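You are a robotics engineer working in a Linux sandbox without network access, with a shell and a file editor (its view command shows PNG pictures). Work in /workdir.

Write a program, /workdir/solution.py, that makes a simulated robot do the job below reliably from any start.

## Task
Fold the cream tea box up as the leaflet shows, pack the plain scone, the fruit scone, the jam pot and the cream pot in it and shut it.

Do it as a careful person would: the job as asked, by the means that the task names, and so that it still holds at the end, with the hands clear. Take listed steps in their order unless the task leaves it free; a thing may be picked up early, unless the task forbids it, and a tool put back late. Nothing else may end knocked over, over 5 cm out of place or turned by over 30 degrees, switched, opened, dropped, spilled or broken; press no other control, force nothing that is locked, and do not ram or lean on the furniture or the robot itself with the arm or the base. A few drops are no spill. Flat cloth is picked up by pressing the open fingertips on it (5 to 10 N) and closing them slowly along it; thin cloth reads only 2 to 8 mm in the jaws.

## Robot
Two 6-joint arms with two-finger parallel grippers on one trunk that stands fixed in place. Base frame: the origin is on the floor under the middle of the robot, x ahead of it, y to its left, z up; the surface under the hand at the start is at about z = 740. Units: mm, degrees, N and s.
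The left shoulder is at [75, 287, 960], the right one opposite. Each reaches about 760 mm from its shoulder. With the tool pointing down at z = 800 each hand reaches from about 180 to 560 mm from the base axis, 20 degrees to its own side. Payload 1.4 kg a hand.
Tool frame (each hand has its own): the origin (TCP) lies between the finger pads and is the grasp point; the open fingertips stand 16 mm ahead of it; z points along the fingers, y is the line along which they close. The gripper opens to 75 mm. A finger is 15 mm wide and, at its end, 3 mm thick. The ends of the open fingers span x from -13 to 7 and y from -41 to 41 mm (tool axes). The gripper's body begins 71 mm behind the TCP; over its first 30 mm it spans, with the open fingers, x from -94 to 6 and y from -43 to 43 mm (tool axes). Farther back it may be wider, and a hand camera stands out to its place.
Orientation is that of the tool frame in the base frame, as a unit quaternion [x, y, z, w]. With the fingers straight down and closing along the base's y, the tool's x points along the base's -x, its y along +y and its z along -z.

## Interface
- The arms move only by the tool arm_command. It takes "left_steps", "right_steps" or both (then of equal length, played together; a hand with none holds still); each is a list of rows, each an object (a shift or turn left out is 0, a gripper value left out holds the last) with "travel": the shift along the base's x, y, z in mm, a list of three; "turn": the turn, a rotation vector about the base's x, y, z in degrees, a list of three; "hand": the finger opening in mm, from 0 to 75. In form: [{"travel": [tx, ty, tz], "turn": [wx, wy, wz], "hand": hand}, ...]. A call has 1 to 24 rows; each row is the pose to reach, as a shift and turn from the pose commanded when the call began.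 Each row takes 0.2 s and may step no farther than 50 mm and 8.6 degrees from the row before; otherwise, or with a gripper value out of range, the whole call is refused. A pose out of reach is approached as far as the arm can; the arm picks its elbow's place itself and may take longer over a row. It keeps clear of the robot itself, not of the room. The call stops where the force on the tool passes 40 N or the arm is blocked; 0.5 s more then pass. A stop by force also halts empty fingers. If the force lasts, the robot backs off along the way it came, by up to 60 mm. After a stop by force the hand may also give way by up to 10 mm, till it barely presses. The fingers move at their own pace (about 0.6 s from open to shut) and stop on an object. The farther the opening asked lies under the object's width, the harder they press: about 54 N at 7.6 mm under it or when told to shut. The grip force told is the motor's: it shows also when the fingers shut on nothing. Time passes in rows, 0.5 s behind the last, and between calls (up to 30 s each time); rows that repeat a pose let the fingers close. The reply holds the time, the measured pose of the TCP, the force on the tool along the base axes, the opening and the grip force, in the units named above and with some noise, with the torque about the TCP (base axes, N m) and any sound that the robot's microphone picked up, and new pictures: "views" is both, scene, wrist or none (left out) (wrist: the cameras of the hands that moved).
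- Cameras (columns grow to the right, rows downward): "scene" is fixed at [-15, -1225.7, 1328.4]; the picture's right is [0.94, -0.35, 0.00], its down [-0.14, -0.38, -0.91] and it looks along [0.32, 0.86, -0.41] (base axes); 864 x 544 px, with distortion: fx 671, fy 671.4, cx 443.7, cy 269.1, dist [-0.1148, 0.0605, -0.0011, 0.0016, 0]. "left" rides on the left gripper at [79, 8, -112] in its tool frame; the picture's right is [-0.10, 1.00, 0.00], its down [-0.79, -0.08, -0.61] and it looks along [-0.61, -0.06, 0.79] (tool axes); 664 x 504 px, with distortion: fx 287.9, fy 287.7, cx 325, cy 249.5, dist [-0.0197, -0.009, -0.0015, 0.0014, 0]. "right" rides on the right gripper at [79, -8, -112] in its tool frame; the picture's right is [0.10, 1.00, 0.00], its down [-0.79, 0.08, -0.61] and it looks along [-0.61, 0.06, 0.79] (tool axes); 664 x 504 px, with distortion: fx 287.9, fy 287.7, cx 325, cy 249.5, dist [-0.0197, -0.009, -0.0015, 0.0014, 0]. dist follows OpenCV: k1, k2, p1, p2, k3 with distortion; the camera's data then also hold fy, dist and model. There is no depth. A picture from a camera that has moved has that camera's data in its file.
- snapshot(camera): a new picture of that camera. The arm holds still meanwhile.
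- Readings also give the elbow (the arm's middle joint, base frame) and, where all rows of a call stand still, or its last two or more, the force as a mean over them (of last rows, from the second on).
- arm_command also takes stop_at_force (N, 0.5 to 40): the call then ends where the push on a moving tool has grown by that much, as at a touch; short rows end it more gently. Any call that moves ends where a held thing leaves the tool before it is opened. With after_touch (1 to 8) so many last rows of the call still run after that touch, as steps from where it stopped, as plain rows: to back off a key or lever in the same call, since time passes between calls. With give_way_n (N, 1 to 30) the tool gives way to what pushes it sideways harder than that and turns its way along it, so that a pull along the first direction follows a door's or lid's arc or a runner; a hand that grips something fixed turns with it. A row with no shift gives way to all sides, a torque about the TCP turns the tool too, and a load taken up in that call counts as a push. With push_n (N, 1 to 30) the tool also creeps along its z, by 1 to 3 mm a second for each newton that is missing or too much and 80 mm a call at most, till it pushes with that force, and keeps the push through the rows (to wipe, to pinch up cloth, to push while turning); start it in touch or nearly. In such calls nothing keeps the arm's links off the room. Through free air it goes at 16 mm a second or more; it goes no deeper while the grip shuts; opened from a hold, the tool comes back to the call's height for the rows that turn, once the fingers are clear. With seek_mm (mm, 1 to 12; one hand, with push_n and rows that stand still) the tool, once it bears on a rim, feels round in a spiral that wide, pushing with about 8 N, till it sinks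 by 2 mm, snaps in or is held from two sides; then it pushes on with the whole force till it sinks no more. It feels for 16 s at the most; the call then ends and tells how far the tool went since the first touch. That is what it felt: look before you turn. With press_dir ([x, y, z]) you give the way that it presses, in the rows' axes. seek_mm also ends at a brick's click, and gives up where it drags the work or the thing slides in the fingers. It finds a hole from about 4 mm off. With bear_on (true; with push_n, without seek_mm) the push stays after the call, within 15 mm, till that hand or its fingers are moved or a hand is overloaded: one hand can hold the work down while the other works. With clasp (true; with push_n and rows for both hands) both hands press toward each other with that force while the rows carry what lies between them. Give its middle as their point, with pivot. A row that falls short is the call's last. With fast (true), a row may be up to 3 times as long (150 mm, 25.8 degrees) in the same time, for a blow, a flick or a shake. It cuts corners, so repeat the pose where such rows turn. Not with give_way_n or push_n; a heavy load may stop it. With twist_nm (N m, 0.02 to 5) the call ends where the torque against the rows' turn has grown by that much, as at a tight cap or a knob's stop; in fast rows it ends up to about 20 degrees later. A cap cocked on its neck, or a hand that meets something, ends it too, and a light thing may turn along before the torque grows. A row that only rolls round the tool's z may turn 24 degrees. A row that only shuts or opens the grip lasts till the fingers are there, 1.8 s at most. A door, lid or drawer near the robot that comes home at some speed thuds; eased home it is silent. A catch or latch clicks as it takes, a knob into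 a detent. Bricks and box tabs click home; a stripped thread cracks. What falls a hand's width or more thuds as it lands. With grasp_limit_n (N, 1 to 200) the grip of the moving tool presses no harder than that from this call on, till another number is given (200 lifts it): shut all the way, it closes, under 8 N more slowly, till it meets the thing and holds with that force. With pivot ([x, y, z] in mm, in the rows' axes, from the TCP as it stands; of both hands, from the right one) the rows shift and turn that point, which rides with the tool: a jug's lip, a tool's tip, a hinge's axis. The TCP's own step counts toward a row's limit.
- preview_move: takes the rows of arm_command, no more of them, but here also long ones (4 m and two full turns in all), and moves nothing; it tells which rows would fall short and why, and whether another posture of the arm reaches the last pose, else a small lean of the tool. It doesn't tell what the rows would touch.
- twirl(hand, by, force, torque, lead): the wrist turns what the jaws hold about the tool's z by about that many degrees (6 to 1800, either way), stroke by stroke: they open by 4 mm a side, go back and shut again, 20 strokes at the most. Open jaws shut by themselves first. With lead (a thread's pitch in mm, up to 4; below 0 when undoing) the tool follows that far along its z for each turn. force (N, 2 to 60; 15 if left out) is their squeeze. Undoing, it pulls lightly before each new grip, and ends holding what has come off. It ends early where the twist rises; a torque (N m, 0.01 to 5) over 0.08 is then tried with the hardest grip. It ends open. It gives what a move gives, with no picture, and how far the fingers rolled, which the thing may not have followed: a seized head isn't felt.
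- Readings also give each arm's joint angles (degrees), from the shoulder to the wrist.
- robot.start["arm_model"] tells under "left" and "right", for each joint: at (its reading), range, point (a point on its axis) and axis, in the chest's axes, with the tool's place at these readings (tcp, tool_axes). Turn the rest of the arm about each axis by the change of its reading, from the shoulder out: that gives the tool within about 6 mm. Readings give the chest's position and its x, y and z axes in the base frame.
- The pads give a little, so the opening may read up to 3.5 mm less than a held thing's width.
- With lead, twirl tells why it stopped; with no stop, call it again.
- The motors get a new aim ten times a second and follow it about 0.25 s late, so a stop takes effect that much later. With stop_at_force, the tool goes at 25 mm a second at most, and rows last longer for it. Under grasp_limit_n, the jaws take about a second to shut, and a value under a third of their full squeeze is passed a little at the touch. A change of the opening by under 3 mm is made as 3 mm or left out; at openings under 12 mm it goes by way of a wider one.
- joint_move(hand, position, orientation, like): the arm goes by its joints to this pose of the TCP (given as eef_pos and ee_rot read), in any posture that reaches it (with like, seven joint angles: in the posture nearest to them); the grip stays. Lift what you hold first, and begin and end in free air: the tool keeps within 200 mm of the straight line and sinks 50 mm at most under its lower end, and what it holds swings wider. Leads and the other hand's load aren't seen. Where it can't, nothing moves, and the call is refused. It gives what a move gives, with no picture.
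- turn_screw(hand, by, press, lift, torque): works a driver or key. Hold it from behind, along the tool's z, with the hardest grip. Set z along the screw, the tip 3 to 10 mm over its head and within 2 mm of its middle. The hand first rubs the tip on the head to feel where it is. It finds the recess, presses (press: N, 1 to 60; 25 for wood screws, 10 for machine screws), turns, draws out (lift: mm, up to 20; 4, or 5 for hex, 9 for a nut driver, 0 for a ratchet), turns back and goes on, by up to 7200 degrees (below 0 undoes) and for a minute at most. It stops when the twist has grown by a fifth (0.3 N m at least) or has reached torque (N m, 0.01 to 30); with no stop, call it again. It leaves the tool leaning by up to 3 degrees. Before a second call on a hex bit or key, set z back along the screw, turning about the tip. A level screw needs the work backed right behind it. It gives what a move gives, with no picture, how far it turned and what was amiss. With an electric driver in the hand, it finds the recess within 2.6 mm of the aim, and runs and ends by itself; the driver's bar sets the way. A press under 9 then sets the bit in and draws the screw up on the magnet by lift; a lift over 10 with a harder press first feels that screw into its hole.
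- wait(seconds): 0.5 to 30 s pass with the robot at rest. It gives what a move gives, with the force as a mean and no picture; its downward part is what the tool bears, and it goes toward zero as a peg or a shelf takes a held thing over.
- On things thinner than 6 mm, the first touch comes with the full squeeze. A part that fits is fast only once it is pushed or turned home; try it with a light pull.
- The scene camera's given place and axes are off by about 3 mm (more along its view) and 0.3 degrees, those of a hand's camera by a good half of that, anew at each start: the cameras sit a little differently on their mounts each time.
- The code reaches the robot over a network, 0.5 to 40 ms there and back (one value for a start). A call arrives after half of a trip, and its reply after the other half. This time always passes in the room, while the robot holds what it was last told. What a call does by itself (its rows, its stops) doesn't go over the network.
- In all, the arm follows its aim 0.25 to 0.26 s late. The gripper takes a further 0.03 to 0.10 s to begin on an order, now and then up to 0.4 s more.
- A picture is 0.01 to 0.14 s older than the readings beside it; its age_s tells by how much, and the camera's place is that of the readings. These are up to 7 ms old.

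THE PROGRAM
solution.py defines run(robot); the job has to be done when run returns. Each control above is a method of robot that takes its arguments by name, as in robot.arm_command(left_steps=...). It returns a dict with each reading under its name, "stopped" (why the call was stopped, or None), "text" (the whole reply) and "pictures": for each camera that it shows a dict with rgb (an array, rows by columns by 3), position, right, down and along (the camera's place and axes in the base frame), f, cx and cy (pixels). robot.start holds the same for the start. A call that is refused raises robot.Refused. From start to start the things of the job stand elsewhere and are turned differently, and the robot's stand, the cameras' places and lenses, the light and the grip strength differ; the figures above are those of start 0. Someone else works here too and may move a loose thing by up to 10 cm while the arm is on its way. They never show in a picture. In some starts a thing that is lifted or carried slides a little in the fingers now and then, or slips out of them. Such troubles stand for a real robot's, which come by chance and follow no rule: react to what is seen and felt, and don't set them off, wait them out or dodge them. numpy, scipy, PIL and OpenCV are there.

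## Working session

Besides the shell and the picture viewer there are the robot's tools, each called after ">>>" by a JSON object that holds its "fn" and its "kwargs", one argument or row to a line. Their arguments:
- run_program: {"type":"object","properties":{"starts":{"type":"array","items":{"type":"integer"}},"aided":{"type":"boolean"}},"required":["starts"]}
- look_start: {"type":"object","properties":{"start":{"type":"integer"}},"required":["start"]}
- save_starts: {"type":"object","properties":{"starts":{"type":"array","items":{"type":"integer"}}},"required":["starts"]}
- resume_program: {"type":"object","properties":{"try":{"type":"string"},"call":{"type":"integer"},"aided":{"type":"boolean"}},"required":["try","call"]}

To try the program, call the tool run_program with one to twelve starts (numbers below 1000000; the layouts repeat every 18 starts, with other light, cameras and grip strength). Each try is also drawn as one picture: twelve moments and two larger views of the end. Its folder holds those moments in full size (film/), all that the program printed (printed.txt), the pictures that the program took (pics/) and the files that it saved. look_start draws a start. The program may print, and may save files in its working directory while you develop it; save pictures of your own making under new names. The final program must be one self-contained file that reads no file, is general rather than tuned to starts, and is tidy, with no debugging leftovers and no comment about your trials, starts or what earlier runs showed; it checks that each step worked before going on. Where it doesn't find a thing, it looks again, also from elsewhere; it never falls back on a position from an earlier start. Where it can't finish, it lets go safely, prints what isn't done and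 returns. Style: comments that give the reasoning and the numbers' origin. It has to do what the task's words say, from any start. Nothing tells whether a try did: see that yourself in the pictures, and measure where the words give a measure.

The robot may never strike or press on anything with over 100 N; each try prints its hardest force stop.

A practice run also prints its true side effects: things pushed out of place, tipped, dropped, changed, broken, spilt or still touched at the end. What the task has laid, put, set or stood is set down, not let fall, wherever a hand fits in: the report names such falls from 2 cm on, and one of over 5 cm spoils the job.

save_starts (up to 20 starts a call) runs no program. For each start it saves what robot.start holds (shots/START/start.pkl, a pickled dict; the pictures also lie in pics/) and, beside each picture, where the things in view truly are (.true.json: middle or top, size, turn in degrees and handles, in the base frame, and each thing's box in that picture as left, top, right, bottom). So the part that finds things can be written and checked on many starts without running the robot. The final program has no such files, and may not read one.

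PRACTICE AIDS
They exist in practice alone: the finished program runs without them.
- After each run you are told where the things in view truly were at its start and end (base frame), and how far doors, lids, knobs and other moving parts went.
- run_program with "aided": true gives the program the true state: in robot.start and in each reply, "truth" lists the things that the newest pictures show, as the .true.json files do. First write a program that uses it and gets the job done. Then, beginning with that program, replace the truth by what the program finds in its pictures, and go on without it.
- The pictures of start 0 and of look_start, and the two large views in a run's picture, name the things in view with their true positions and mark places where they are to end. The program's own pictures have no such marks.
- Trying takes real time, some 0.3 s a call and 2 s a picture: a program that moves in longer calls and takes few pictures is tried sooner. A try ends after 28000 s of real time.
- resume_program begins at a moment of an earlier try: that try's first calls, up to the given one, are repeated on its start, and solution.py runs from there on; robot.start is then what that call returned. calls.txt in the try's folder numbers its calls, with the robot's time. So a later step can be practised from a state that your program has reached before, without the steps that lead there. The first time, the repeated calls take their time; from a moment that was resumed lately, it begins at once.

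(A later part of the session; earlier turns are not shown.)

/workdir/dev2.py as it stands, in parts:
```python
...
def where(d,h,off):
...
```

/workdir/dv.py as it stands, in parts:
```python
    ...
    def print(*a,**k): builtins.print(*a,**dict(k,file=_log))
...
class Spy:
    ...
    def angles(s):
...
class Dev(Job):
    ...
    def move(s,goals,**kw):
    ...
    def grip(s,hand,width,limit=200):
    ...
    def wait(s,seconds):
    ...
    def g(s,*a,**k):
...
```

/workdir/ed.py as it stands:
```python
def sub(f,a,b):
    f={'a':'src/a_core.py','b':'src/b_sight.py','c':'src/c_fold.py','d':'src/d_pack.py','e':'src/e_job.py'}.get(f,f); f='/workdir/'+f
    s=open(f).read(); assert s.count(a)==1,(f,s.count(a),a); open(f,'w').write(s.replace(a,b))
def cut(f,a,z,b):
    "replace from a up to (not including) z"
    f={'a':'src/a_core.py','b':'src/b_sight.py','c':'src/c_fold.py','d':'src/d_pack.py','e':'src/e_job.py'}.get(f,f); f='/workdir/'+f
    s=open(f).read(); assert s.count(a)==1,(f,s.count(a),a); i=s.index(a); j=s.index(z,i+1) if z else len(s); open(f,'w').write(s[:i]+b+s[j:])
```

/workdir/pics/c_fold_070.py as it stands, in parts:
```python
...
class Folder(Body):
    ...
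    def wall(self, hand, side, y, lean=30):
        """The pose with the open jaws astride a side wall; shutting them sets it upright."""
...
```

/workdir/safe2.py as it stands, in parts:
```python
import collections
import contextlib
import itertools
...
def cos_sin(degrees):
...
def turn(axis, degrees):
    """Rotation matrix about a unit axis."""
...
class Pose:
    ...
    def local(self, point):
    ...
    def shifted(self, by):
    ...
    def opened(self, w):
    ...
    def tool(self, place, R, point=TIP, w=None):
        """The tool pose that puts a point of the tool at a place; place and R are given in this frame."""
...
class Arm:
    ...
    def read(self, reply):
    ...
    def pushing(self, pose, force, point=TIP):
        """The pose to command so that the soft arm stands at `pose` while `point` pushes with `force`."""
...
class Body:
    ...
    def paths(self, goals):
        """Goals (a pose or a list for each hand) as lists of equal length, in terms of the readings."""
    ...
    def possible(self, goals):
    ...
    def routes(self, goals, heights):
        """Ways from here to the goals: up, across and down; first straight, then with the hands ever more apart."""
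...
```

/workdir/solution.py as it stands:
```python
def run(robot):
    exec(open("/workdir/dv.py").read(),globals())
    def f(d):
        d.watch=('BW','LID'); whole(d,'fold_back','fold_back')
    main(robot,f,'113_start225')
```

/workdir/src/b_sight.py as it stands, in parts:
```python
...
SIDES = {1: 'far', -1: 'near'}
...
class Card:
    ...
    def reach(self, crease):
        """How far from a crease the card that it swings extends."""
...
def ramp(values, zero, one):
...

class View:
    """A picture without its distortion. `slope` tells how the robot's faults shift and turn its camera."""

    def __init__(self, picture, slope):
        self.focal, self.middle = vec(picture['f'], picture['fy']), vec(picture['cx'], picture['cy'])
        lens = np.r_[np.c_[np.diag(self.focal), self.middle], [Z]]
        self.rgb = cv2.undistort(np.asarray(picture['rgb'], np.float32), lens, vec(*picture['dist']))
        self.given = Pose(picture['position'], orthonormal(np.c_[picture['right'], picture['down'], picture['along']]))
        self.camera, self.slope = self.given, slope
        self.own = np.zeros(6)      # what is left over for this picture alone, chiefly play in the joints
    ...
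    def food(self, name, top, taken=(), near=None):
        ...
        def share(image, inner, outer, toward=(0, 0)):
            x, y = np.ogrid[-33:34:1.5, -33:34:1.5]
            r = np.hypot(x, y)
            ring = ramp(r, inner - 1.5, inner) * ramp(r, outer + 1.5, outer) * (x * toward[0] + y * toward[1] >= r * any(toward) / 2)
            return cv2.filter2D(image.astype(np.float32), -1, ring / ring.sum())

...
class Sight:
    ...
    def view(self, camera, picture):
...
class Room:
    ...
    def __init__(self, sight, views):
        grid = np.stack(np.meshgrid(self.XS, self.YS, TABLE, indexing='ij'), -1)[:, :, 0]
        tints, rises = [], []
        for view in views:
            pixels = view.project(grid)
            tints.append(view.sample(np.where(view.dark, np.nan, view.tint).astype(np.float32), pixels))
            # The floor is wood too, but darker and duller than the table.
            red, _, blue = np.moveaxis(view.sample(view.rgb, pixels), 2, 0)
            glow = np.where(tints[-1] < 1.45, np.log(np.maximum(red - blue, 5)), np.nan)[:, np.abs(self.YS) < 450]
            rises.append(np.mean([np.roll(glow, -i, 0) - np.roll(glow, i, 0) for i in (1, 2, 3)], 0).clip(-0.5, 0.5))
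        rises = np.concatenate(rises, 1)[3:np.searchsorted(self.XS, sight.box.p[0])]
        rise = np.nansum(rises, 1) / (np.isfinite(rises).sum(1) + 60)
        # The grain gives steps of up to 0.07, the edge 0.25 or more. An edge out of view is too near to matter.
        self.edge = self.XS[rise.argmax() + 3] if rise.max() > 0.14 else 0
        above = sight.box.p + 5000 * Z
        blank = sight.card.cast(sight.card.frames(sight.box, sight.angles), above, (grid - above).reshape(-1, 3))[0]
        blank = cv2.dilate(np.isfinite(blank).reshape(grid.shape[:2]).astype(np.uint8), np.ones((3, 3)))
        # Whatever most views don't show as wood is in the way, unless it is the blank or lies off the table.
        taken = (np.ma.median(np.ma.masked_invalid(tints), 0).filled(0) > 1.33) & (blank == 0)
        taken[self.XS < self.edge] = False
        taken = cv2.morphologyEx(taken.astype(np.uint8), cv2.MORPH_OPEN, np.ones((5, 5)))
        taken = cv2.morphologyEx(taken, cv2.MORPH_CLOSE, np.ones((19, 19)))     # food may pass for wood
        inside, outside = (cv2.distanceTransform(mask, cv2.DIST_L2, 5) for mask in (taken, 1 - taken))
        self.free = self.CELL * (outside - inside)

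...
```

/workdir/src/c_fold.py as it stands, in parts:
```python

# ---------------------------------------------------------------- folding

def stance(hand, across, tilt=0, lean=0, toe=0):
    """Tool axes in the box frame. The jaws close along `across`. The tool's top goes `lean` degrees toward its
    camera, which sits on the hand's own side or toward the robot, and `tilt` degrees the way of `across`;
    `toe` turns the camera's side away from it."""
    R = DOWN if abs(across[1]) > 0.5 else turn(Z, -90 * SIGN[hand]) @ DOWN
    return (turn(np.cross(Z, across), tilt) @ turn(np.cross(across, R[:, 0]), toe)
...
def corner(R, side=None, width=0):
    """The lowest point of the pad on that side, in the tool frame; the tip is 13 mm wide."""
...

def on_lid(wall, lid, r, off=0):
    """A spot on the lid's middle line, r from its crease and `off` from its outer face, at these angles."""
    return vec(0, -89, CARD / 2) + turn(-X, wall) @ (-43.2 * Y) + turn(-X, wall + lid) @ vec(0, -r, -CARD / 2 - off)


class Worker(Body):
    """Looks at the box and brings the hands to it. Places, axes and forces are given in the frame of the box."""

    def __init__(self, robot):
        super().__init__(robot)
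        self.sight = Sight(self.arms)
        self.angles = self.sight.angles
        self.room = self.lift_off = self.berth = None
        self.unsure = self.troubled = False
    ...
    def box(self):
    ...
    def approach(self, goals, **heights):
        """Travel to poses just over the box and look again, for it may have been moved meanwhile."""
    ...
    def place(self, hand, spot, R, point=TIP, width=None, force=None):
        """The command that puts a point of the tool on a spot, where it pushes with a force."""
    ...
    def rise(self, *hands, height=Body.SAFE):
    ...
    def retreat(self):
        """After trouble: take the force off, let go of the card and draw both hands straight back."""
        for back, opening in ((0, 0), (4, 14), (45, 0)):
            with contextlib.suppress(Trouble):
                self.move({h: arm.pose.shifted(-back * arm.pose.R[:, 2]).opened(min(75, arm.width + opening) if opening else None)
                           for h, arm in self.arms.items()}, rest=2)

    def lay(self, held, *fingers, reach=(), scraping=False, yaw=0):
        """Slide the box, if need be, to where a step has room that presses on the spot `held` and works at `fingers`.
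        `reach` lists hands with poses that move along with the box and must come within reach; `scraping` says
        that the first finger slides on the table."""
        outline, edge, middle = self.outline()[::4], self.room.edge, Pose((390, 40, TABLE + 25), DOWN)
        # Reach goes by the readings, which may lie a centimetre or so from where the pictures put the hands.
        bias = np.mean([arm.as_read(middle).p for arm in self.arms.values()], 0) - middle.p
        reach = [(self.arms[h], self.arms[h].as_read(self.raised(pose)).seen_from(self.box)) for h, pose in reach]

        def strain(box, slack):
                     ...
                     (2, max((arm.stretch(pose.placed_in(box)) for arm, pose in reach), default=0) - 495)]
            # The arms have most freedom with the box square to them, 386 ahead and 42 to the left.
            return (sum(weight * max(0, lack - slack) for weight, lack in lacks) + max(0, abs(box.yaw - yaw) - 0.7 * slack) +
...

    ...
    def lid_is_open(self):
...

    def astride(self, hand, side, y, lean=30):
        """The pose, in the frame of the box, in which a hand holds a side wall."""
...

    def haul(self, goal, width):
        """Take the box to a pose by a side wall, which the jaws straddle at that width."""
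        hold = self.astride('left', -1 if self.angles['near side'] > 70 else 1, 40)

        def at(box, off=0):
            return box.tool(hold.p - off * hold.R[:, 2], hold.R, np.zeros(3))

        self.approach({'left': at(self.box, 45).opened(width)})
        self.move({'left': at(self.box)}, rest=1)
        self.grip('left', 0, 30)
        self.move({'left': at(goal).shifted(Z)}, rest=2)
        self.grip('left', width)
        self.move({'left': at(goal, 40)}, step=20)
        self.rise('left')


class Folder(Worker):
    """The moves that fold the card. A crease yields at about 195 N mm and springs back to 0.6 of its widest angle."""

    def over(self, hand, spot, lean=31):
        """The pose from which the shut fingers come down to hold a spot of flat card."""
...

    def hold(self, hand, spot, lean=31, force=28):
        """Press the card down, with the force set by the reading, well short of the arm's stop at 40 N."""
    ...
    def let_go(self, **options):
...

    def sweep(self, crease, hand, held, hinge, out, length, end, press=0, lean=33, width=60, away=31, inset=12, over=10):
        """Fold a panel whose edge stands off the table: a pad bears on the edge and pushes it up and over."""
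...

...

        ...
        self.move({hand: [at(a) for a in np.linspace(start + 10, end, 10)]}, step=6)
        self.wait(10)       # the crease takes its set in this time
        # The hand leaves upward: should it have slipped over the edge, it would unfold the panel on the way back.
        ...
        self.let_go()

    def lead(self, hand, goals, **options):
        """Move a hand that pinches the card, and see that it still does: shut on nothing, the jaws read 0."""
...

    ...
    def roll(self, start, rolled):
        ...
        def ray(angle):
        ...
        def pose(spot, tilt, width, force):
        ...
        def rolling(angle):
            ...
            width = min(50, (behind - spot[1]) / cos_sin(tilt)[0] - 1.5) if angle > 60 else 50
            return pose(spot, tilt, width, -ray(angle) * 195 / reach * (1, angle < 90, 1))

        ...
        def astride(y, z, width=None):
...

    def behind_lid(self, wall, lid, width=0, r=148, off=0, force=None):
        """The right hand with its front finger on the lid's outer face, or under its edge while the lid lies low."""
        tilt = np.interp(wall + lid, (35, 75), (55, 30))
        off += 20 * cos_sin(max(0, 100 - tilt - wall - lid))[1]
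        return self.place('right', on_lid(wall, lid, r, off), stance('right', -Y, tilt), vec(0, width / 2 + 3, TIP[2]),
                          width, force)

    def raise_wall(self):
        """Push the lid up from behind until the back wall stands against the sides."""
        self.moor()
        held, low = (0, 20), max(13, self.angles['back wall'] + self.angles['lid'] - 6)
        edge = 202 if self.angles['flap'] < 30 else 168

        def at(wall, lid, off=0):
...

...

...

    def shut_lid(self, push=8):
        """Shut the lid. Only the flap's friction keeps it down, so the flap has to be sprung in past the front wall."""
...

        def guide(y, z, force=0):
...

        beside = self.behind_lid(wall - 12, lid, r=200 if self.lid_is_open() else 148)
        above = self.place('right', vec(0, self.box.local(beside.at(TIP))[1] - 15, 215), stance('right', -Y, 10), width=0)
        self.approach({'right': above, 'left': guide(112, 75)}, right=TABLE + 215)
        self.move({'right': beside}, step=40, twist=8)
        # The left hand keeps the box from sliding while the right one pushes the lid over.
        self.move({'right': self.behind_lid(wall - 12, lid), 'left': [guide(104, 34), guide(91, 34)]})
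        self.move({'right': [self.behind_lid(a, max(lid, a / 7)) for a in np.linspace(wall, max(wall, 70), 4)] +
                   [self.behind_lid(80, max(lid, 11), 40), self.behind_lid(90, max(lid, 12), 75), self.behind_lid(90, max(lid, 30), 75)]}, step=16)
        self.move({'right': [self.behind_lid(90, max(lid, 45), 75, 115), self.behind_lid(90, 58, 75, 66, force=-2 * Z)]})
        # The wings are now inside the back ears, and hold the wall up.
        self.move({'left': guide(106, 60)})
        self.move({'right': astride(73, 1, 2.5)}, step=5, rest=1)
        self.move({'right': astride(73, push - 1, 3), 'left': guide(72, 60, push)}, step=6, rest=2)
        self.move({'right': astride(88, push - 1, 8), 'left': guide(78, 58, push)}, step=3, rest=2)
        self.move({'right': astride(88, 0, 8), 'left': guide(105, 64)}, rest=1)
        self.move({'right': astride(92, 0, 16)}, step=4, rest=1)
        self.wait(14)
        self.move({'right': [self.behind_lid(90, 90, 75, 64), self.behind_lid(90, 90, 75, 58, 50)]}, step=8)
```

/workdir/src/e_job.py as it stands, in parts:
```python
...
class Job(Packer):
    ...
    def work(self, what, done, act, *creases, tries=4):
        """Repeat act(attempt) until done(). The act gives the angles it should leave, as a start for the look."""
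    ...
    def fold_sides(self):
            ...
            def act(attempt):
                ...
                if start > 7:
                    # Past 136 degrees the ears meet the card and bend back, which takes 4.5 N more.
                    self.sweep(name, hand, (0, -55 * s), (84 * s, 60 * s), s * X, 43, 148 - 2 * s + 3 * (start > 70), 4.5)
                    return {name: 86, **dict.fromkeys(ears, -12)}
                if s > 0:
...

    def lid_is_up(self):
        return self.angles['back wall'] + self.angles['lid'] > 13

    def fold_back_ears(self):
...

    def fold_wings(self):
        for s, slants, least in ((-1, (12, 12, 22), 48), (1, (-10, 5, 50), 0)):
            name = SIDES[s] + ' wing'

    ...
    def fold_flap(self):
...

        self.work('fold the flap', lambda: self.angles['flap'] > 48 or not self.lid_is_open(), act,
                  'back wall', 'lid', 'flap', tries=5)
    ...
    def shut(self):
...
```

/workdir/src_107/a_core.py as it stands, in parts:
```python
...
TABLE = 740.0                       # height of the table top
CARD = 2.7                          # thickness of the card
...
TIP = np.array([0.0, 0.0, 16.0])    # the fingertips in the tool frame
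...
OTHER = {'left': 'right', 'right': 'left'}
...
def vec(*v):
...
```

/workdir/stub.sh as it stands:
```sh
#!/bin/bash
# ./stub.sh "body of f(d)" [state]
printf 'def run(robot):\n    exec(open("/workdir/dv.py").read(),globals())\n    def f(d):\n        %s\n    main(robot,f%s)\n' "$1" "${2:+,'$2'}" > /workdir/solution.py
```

```bash
cd /workdir && cp -r src src_117 && python3 - <<'E'
exec(open('ed.py').read())
# ---- sweep serves the sides only
cut('c','    def sweep(self','    def lead(self','''    def sweep(self, hand, side, end):
        """Fold a side whose edge stands off the table: a pad bears on the edge and pushes it up and over."""
        other, crease, held = OTHER[hand], SIDES[side] + ' side', (0, -55 * side)
        hinge, out, length, inset, width = vec(84 * side, 60 * side, CARD / 2), side * X, 43, 12, 60
        R, stiff, start = stance(hand, out, 10, 33), MOMENT / length, self.angles[crease]

        def at(angle, share=1.0, off=0):
            (c, s), r = cos_sin(angle), length - inset
            along, normal = out * c + Z * s, Z * c - out * s
            if angle < 90:
                # The edge sticks to the pad where it first touches, and locks unless the pad keeps rising with it.
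                depth = np.clip(length * cos_sin(start)[1] - 2, 5, inset) - np.interp(angle - start, (0, 20), (0, 1.5))
                spot = hinge + out * (length * c + CARD / 2 * s) + Z * min(length * s - depth, r + 2 * c)
                force = stiff * (Z * np.clip((1 - 1.3 * s) / c, 0, 1) - out * np.interp(angle, (50, 90), (1.3, 1)))
            else:
                # Now the tip bears on the face. Past 136 degrees the ears meet the card and bend back: 4.5 N more.
                spot = hinge + r * along - normal * CARD / 2
                force = normal * (np.interp(angle, (90, 120), (stiff, MOMENT / r)) +
                                  np.interp(angle, (132, 143), (0, 4.5)))
            # A crease that has been folded before is soft until it is back where it was then.
            soft = np.clip((angle - start + 10) / (0.67 * start), 0.3, 1) if start > 35 else 1
            return self.place(hand, spot + off * out, R, corner(R, out, width), width, force * share * soft)

        def first():
            return {other: self.over(other, held), hand: at(start, 0, 9).shifted(30 * Z)}

        self.lay(held, (hinge + out * (length * cos_sin(start)[0] + 5))[:2], reach=first().items())
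        self.approach(first())
        start = self.angles[crease]     # now seen from close by
        self.hold(other, held)
        self.move({hand: [at(start, 0, 9), at(start, 0), at(start + 2)]}, step=8)
        self.move({hand: [at(a) for a in np.linspace(start + 10, end, 10)]}, step=6)
        self.wait(SET)
        # The hand leaves upward: should it have slipped over the edge, it would unfold the panel on the way back.
        self.move({hand: [at(0.87 * end, 0.5), at(0.78 * end, 0), at(0.78 * end, 0).shifted(25 * Z)]})
        self.let_go()

''')
sub('e',"""                    # Past 136 degrees the ears meet the card and bend back, which takes 4.5 N more.
                    self.sweep(name, hand, (0, -55 * s), (84 * s, 60 * s), s * X, 43, 148 - 2 * s + 3 * (start > 70), 4.5)
""","""                    self.sweep(hand, s, 148 - 2 * s + 3 * (start > 70))
""")
sub('c',"""# ---------------------------------------------------------------- folding

""","""# ---------------------------------------------------------------- folding

MOMENT = 195    # N mm at which a long crease yields; let go, it springs back to 0.6 of its widest angle
SET = 10        # s for which a crease has to be held to keep that much


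""")
sub('c','''    """The moves that fold the card. A crease yields at about 195 N mm and springs back to 0.6 of its widest angle."""''','''    """The moves that fold the card. In most of them one hand holds the box down while the other works."""''')
sub('c',"-ray(angle) * 195 / reach","-ray(angle) * MOMENT / reach")
s=open('src/c_fold.py').read(); print(s.count('self.wait(10)')); open('src/c_fold.py','w').write(s.replace('self.wait(10)','self.wait(SET)'))
# ---- haul
cut('c','    def astride(self, hand, side','class Folder','''    def haul(self, goal, width):
        """Take the box to a pose by a side wall, which the left jaws straddle at that width."""
        R, side = stance('left', X, 0, 30), -1 if self.angles['near side'] > 70 else 1

        def at(box, off=0):
            return box.tool(vec(side * 85.5, 40, 17) - off * R[:, 2], R, corner(R))

        self.approach({'left': at(self.box, 45).opened(width)})
        self.move({'left': at(self.box)}, rest=1)
        self.grip('left', 0, 30)
        self.move({'left': at(goal).shifted(Z)}, rest=2)
        self.grip('left', width)
        self.move({'left': at(goal, 40)}, step=20)
        self.rise('left')


''')
cut('c','def on_lid(','class Worker','')
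cut('c','    def behind_lid(','    def raise_wall','''    def behind_lid(self, wall, lid, width=0, r=148, off=0, force=None):
        """With the back wall and the lid at these angles: the right hand with its front finger on the lid's outer
        face, r from its crease and `off` away from it, or under its edge while the lid lies low."""
        tilt = np.interp(wall + lid, (35, 75), (55, 30))
        off += 20 * cos_sin(max(0, 100 - tilt - wall - lid))[1]
        crease = vec(0, -89, CARD / 2) + turn(-X, wall) @ (-43.2 * Y)
        spot = crease + turn(-X, wall + lid) @ vec(0, -r, -CARD / 2 - off)
        return self.place('right', spot, stance('right', -Y, tilt), vec(0, width / 2 + 3, TIP[2]), width, force)

''')
E
awk 'length>120{print FILENAME":"FNR": "$0}' src/*.py; python3 - <<'E'
import re,glob
s=''.join(open(f).read() for f in sorted(glob.glob('/workdir/src/*.py')))
for n in sorted(set(re.findall(r'def (\w+)',s))|set(re.findall(r'^\s*([A-Z_]{3,}) =',s,re.M))):
    if len(re.findall(r'\b'+n+r'\b',s))<2: print('unused',n)
E
```

```text
2
src/a_core.py:301:         """A way that the arms can go, or None. Where a goal is a list, the way to its first pose, if all are in reach."""
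src/a_core.py:303:         return next((way for way in self.routes(goals, heights) if self.possible({h: way[h] + later[h] for h in way})), None)
src/b_sight.py:197:         grid = np.stack(np.meshgrid(np.arange(170, 770, 1.5), np.arange(-720, 720, 1.5), top, indexing='ij'), -1)[:, :, 0]
src/b_sight.py:204:             ring = ramp(r, inner - 1.5, inner) * ramp(r, outer + 1.5, outer) * (x * toward[0] + y * toward[1] >= r * any(toward) / 2)
src/b_sight.py:268:             view.given.p = arm.reading.p - view.given.R @ self.levers.setdefault(camera, view.given.local(arm.reading.p))
src/b_sight.py:318:                 colour = np.where(np.isnan(view.white), np.nan, np.log(view.tint.clip(1.05, 1.6)) / 0.42).astype(np.float32)
src/c_fold.py:139:                 self.move({h: arm.pose.shifted(-back * arm.pose.R[:, 2]).opened(min(75, arm.width + opening) if opening else None)
src/c_fold.py:165:             return (sum(weight * max(0, lack - slack) for weight, lack in lacks) + max(0, abs(box.yaw - yaw) - 0.7 * slack) +
src/c_fold.py:189:         if self.lid_is_open() and (np.linalg.norm(self.box.p - self.berth.p) > 25 or abs(self.box.yaw - self.berth.yaw) > 8):
src/c_fold.py:208:             paths[h] = [on, arm.pushing(on, -7 * Z, corner(R)), arm.pushing(on.shifted(1.25 * way), drag - 7 * Z, corner(R))]
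src/c_fold.py:377:             spot = vec(side * 85.5, way * (90.6 + min(8 * s, 25 * s)), z) + radius * along - (CARD / 2 + 5 + off) * normal
src/c_fold.py:379:             return self.place(hand, spot, R, corner(R), 0, normal * share * np.interp(angle, (-30, 10), (0, 70 / radius)))
src/c_fold.py:504:         self.approach({'left': self.over('left', held), 'right': self.behind_lid(low, 0, r=edge + 32)}, right=TABLE + 130)
src/c_fold.py:564:         above = self.place('right', vec(0, self.box.local(beside.at(TIP))[1] - 15, 215), stance('right', -Y, 10), width=0)
src/c_fold.py:570:                    [self.behind_lid(80, max(lid, 11), 40), self.behind_lid(90, max(lid, 12), 75), self.behind_lid(90, max(lid, 30), 75)]}, step=16)
src/c_fold.py:571:         self.move({'right': [self.behind_lid(90, max(lid, 45), 75, 115), self.behind_lid(90, 58, 75, 66, force=-2 * Z)]})
src/d_pack.py:116:         """Close the jaws on the item; gives its width. Under a light squeeze they may arrive after the call has ended."""
src/e_job.py:29:         groups += [['front wall', 'wall top', 'inner wall'], ['back wall', 'lid'], ['far wing'], ['near wing'], ['flap']]
src/e_job.py:59:             return [s for s in order if self.angles[names[s]] < 76 or self.angles[SIDES[s] + ' side'] > 93 and end == 'front']
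src/e_job.py:190:         self.work('shut the lid', lambda: self.angles['back wall'] > 80 and self.angles['lid'] > 86, act, 'back wall', 'lid')
src/e_job.py:193:         steps = {'find the blank': self.take_stock, 'raise the sides': self.fold_sides, 'roll the front wall': self.fold_front,
unused run
```

```bash
cd /workdir && python3 - <<'E'
exec(open('ed.py').read())
sub('a','''import collections
''','''"""Fold the cream tea box from its flat blank, pack the scones and the pots, and shut it.

The arms' readings lie millimetres and degrees from the truth, so the blank serves as a gauge: a model of its
panels is fitted to the pictures of both hand cameras, and each fit gives the box's pose, the creases' angles and
the arms' own faults. The soft joints serve as springs: to push with some force, a hand is sent beyond its
place by as much as the joints give. The sizes of card and food were measured in the pictures, and the forces
with the arms. Units are mm, degrees, N and s.
"""
import collections
''')
sub('a','''        """A way that the arms can go, or None. Where a goal is a list, the way to its first pose, if all are in reach."""
        later = {h: g[1:] if isinstance(g, list) else [] for h, g in goals.items()}
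        return next((way for way in self.routes(goals, heights) if self.possible({h: way[h] + later[h] for h in way})), None)
''','''        """A way that the arms can go, or None. A list's later poses are not gone to, but have to be in reach."""
        later = {h: g[1:] if isinstance(g, list) else [] for h, g in goals.items()}
        for way in self.routes(goals, heights):
            if self.possible({h: way[h] + later[h] for h in way}):
                return way
        return None
''')
sub('b','''        grid = np.stack(np.meshgrid(np.arange(170, 770, 1.5), np.arange(-720, 720, 1.5), top, indexing='ij'), -1)[:, :, 0]
''','''        grid = level(np.arange(170, 770, 1.5), np.arange(-720, 720, 1.5), top)
''')
sub('b','''        grid = np.stack(np.meshgrid(self.XS, self.YS, TABLE, indexing='ij'), -1)[:, :, 0]
''','''        grid = level(self.XS, self.YS, TABLE)
''')
sub('b','''class View:
''','''def level(xs, ys, z):
    """A grid of places at one height."""
    return np.stack(np.meshgrid(xs, ys, z, indexing='ij'), -1)[:, :, 0]


class View:
''')
sub('b','''            x, y = np.ogrid[-33:34:1.5, -33:34:1.5]
            r = np.hypot(x, y)
            ring = ramp(r, inner - 1.5, inner) * ramp(r, outer + 1.5, outer) * (x * toward[0] + y * toward[1] >= r * any(toward) / 2)
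''','''            """The image's mean over a ring round each place, or over the third of the ring that lies one way."""
            x, y = np.ogrid[-33:34:1.5, -33:34:1.5]
            r = np.hypot(x, y)
            ring = ramp(r, inner - 1.5, inner) * ramp(r, outer + 1.5, outer)
            ring *= x * toward[0] + y * toward[1] >= r * any(toward) / 2
''')
sub('b','''            view.given.p = arm.reading.p - view.given.R @ self.levers.setdefault(camera, view.given.local(arm.reading.p))
''','''            lever = self.levers.setdefault(camera, view.given.local(arm.reading.p))
            view.given.p = arm.reading.p - view.given.R @ lever
''')
sub('b','''                colour = np.where(np.isnan(view.white), np.nan, np.log(view.tint.clip(1.05, 1.6)) / 0.42).astype(np.float32)
''','''                colour = np.log(view.tint.clip(1.05, 1.6)) / math.log(1.6 / 1.05)    # card less wood gives 1
                colour = np.where(np.isnan(view.white), np.nan, colour).astype(np.float32)
''')
sub('c','''        for back, opening in ((0, 0), (4, 14), (45, 0)):
            with contextlib.suppress(Trouble):
                self.move({h: arm.pose.shifted(-back * arm.pose.R[:, 2]).opened(min(75, arm.width + opening) if opening else None)
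                           for h, arm in self.arms.items()}, rest=2)
''','''        for back, wider in ((0, 0), (4, 14), (45, 0)):
            goals = {}
            for h, arm in self.arms.items():
                width = min(75, arm.width + wider) if wider else None
                goals[h] = arm.pose.shifted(-back * arm.pose.R[:, 2]).opened(width)
            with contextlib.suppress(Trouble, self.robot.Refused):
                self.move(goals, rest=2)
''')
sub('c','''            return (sum(weight * max(0, lack - slack) for weight, lack in lacks) + max(0, abs(box.yaw - yaw) - 0.7 * slack) +
                    0.3 * max(0, abs(x - 386) - 4 * slack) + 0.3 * max(0, abs(y - 42) - 5 * slack))
''','''            wishes = [(1, box.yaw - yaw, 0.7), (0.3, x - 386, 4), (0.3, y - 42, 5)]
            return (sum(weight * max(0, lack - slack) for weight, lack in lacks) +
                    sum(weight * max(0, abs(off) - leeway * slack) for weight, off, leeway in wishes))
''')
sub('c',"# The arms have most freedom with the box square to them, 386 ahead and 42 to the left.","# The arms have most freedom with the box 386 ahead and 42 to the left.")
sub('c','''        `reach` lists hands with poses that move along with the box and must come within reach; `scraping` says
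        that the first finger slides on the table."""''','''        `reach` lists hands with poses that move along with the box and must come within reach; `scraping` says
        that the first finger slides on the table, and `yaw` is the turn of the box that suits the step best."""''')
sub('c','''        if self.lid_is_open() and (np.linalg.norm(self.box.p - self.berth.p) > 25 or abs(self.box.yaw - self.berth.yaw) > 8):
''','''        strayed = np.linalg.norm(self.box.p - self.berth.p) > 25 or abs(self.box.yaw - self.berth.yaw) > 8
        if strayed and self.lid_is_open():
''')
sub('c','''            paths[h] = [on, arm.pushing(on, -7 * Z, corner(R)), arm.pushing(on.shifted(1.25 * way), drag - 7 * Z, corner(R))]
''','''            paths[h] = [on, arm.pushing(on, -7 * Z, corner(R)),
                        arm.pushing(on.shifted(1.25 * way), drag - 7 * Z, corner(R))]
''')
sub('c','''            spot = vec(side * 85.5, way * (90.6 + min(8 * s, 25 * s)), z) + radius * along - (CARD / 2 + 5 + off) * normal
            # An ear's short crease yields at 70 N mm.
            return self.place(hand, spot, R, corner(R), 0, normal * share * np.interp(angle, (-30, 10), (0, 70 / radius)))
''','''            crease = vec(side * 85.5, way * (90.6 + min(8 * s, 25 * s)), z)
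            spot = crease + radius * along - (CARD / 2 + 5 + off) * normal
            # An ear's short crease yields at 70 N mm.
            force = normal * np.interp(angle, (-30, 10), (0, 70 / radius))
            return self.place(hand, spot, R, corner(R), 0, share * force)
''')
sub('c','''        self.approach({'left': self.over('left', held), 'right': self.behind_lid(low, 0, r=edge + 32)}, right=TABLE + 130)
''','''        self.approach({'left': self.over('left', held), 'right': self.behind_lid(low, 0, r=edge + 32)},
                      right=TABLE + 130)
''')
sub('c',"""        edge = 202 if self.angles['flap'] < 30 else 168
""","""        edge = 202 if self.angles['flap'] < 30 else 168     # a flap that is still flat lengthens the lid
""")
sub('c','''        beside = self.behind_lid(wall - 12, lid, r=200 if self.lid_is_open() else 148)
        above = self.place('right', vec(0, self.box.local(beside.at(TIP))[1] - 15, 215), stance('right', -Y, 10), width=0)
        self.approach({'right': above, 'left': guide(112, 75)}, right=TABLE + 215)
''','''        def pushed(wall, least, *more):
            return self.behind_lid(wall, max(lid, least), *more)

        beside = self.behind_lid(wall - 12, lid, r=200 if self.lid_is_open() else 148)
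        above = vec(0, self.box.local(beside.at(TIP))[1] - 15, 215)
        self.approach({'right': self.place('right', above, stance('right', -Y, 10), width=0), 'left': guide(112, 75)},
                      right=TABLE + 215)
''')
sub('c','''        self.move({'right': [self.behind_lid(a, max(lid, a / 7)) for a in np.linspace(wall, max(wall, 70), 4)] +
                   [self.behind_lid(80, max(lid, 11), 40), self.behind_lid(90, max(lid, 12), 75), self.behind_lid(90, max(lid, 30), 75)]}, step=16)
        self.move({'right': [self.behind_lid(90, max(lid, 45), 75, 115), self.behind_lid(90, 58, 75, 66, force=-2 * Z)]})
        # The wings are now inside the back ears, and hold the wall up.
        self.move({'left': guide(106, 60)})
        self.move({'right': astride(73, 1, 2.5)}, step=5, rest=1)
        self.move({'right': astride(73, push - 1, 3), 'left': guide(72, 60, push)}, step=6, rest=2)
        self.move({'right': astride(88, push - 1, 8), 'left': guide(78, 58, push)}, step=3, rest=2)
        self.move({'right': astride(88, 0, 8), 'left': guide(105, 64)}, rest=1)
        self.move({'right': astride(92, 0, 16)}, step=4, rest=1)
        self.wait(14)
''','''        self.move({'right': [pushed(a, a / 7) for a in np.linspace(wall, max(wall, 70), 4)] +
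                   [pushed(80, 11, 40), pushed(90, 12, 75), pushed(90, 30, 75)]}, step=16)
        self.move({'right': [pushed(90, 45, 75, 115), self.behind_lid(90, 58, 75, 66, force=-2 * Z)]})
        # The wings are now inside the back ears, and hold the wall up.
        self.move({'left': guide(106, 60)})
        # At 73 degrees the flap's edge hangs just over the front wall. The left hand bends it in past the wall's
        # inner face at 80, against the right one's rear finger, and holds it so until the lid is nearly down.
        self.move({'right': astride(73, 1, 2.5)}, step=5, rest=1)
        self.move({'right': astride(73, 7, 3), 'left': guide(72, 60, 8)}, step=6, rest=2)
        self.move({'right': astride(88, 7, 8), 'left': guide(78, 58, 8)}, step=3, rest=2)
        self.move({'right': astride(88, 0, 8), 'left': guide(105, 64)}, rest=1)
        self.move({'right': astride(92, 0, 16)}, step=4, rest=1)
        self.wait(SET + 4)
''')
sub('c','def shut_lid(self, push=8):','def shut_lid(self):')
sub('d','''        """Close the jaws on the item; gives its width. Under a light squeeze they may arrive after the call has ended."""''','''        """Close the jaws on the item; gives its width. At a light squeeze they may still move after the call."""''')
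sub('e','''        groups += [['front wall', 'wall top', 'inner wall'], ['back wall', 'lid'], ['far wing'], ['near wing'], ['flap']]
''','''        groups += [['front wall', 'wall top', 'inner wall']]
        groups += [['back wall', 'lid', name] for name in ('far wing', 'near wing', 'flap')]
''')
sub('e','''            return [s for s in order if self.angles[names[s]] < 76 or self.angles[SIDES[s] + ' side'] > 93 and end == 'front']
''','''            return [s for s in order
                    if self.angles[names[s]] < 76 or end == 'front' and self.angles[SIDES[s] + ' side'] > 93]
''')
sub('e','''        self.work('shut the lid', lambda: self.angles['back wall'] > 80 and self.angles['lid'] > 86, act, 'back wall', 'lid')
''','''        # A lid whose flap has missed springs back by 30 degrees or more.
        self.work('shut the lid', lambda: self.angles['back wall'] > 80 and self.angles['lid'] > 86, act,
                  'back wall', 'lid')
''')
sub('e','''        steps = {'find the blank': self.take_stock, 'raise the sides': self.fold_sides, 'roll the front wall': self.fold_front,
                 'turn the back ears in': self.fold_back_ears, 'raise the back wall': self.fold_back,
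                 'fold the wings': self.fold_wings, 'fold the flap': self.fold_flap,
                 'pack the food': self.pack, 'shut the lid': self.shut}
''','''        steps = {'find the blank': self.take_stock,
                 'raise the sides': self.fold_sides,
                 'roll the front wall': self.fold_front,
                 'turn the back ears in': self.fold_back_ears,
                 'raise the back wall': self.fold_back,
                 'fold the wings': self.fold_wings,
                 'fold the flap': self.fold_flap,
                 'pack the food': self.pack,
                 'shut the lid': self.shut}
''')
sub('e','''    def lid_is_up(self):
''','''    def lid_is_up(self):
        """Whether a finger can get under the lid's edge."""
''')
sub('e','''    def fold_wings(self):
''','''    def fold_wings(self):
        # The slants keep the wrist's roll within its range and the elbow off the trunk; 154 springs back to 90.
''')
sub('e','''        self.work('fold the flap',''','''        # Much more than 60 degrees would leave the flap too little spring to hold the lid shut.
        self.work('fold the flap',''')
E
awk 'length>120{print FILENAME":"FNR": "$0}' src/*.py; cat src/*.py > /tmp/all.py; python3 -m py_compile /tmp/all.py; python3 -m pyflakes /tmp/all.py 2>&1 | head; ./stub.sh "whole(d)"
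```

```text
python3.13: No module named pyflakes
```

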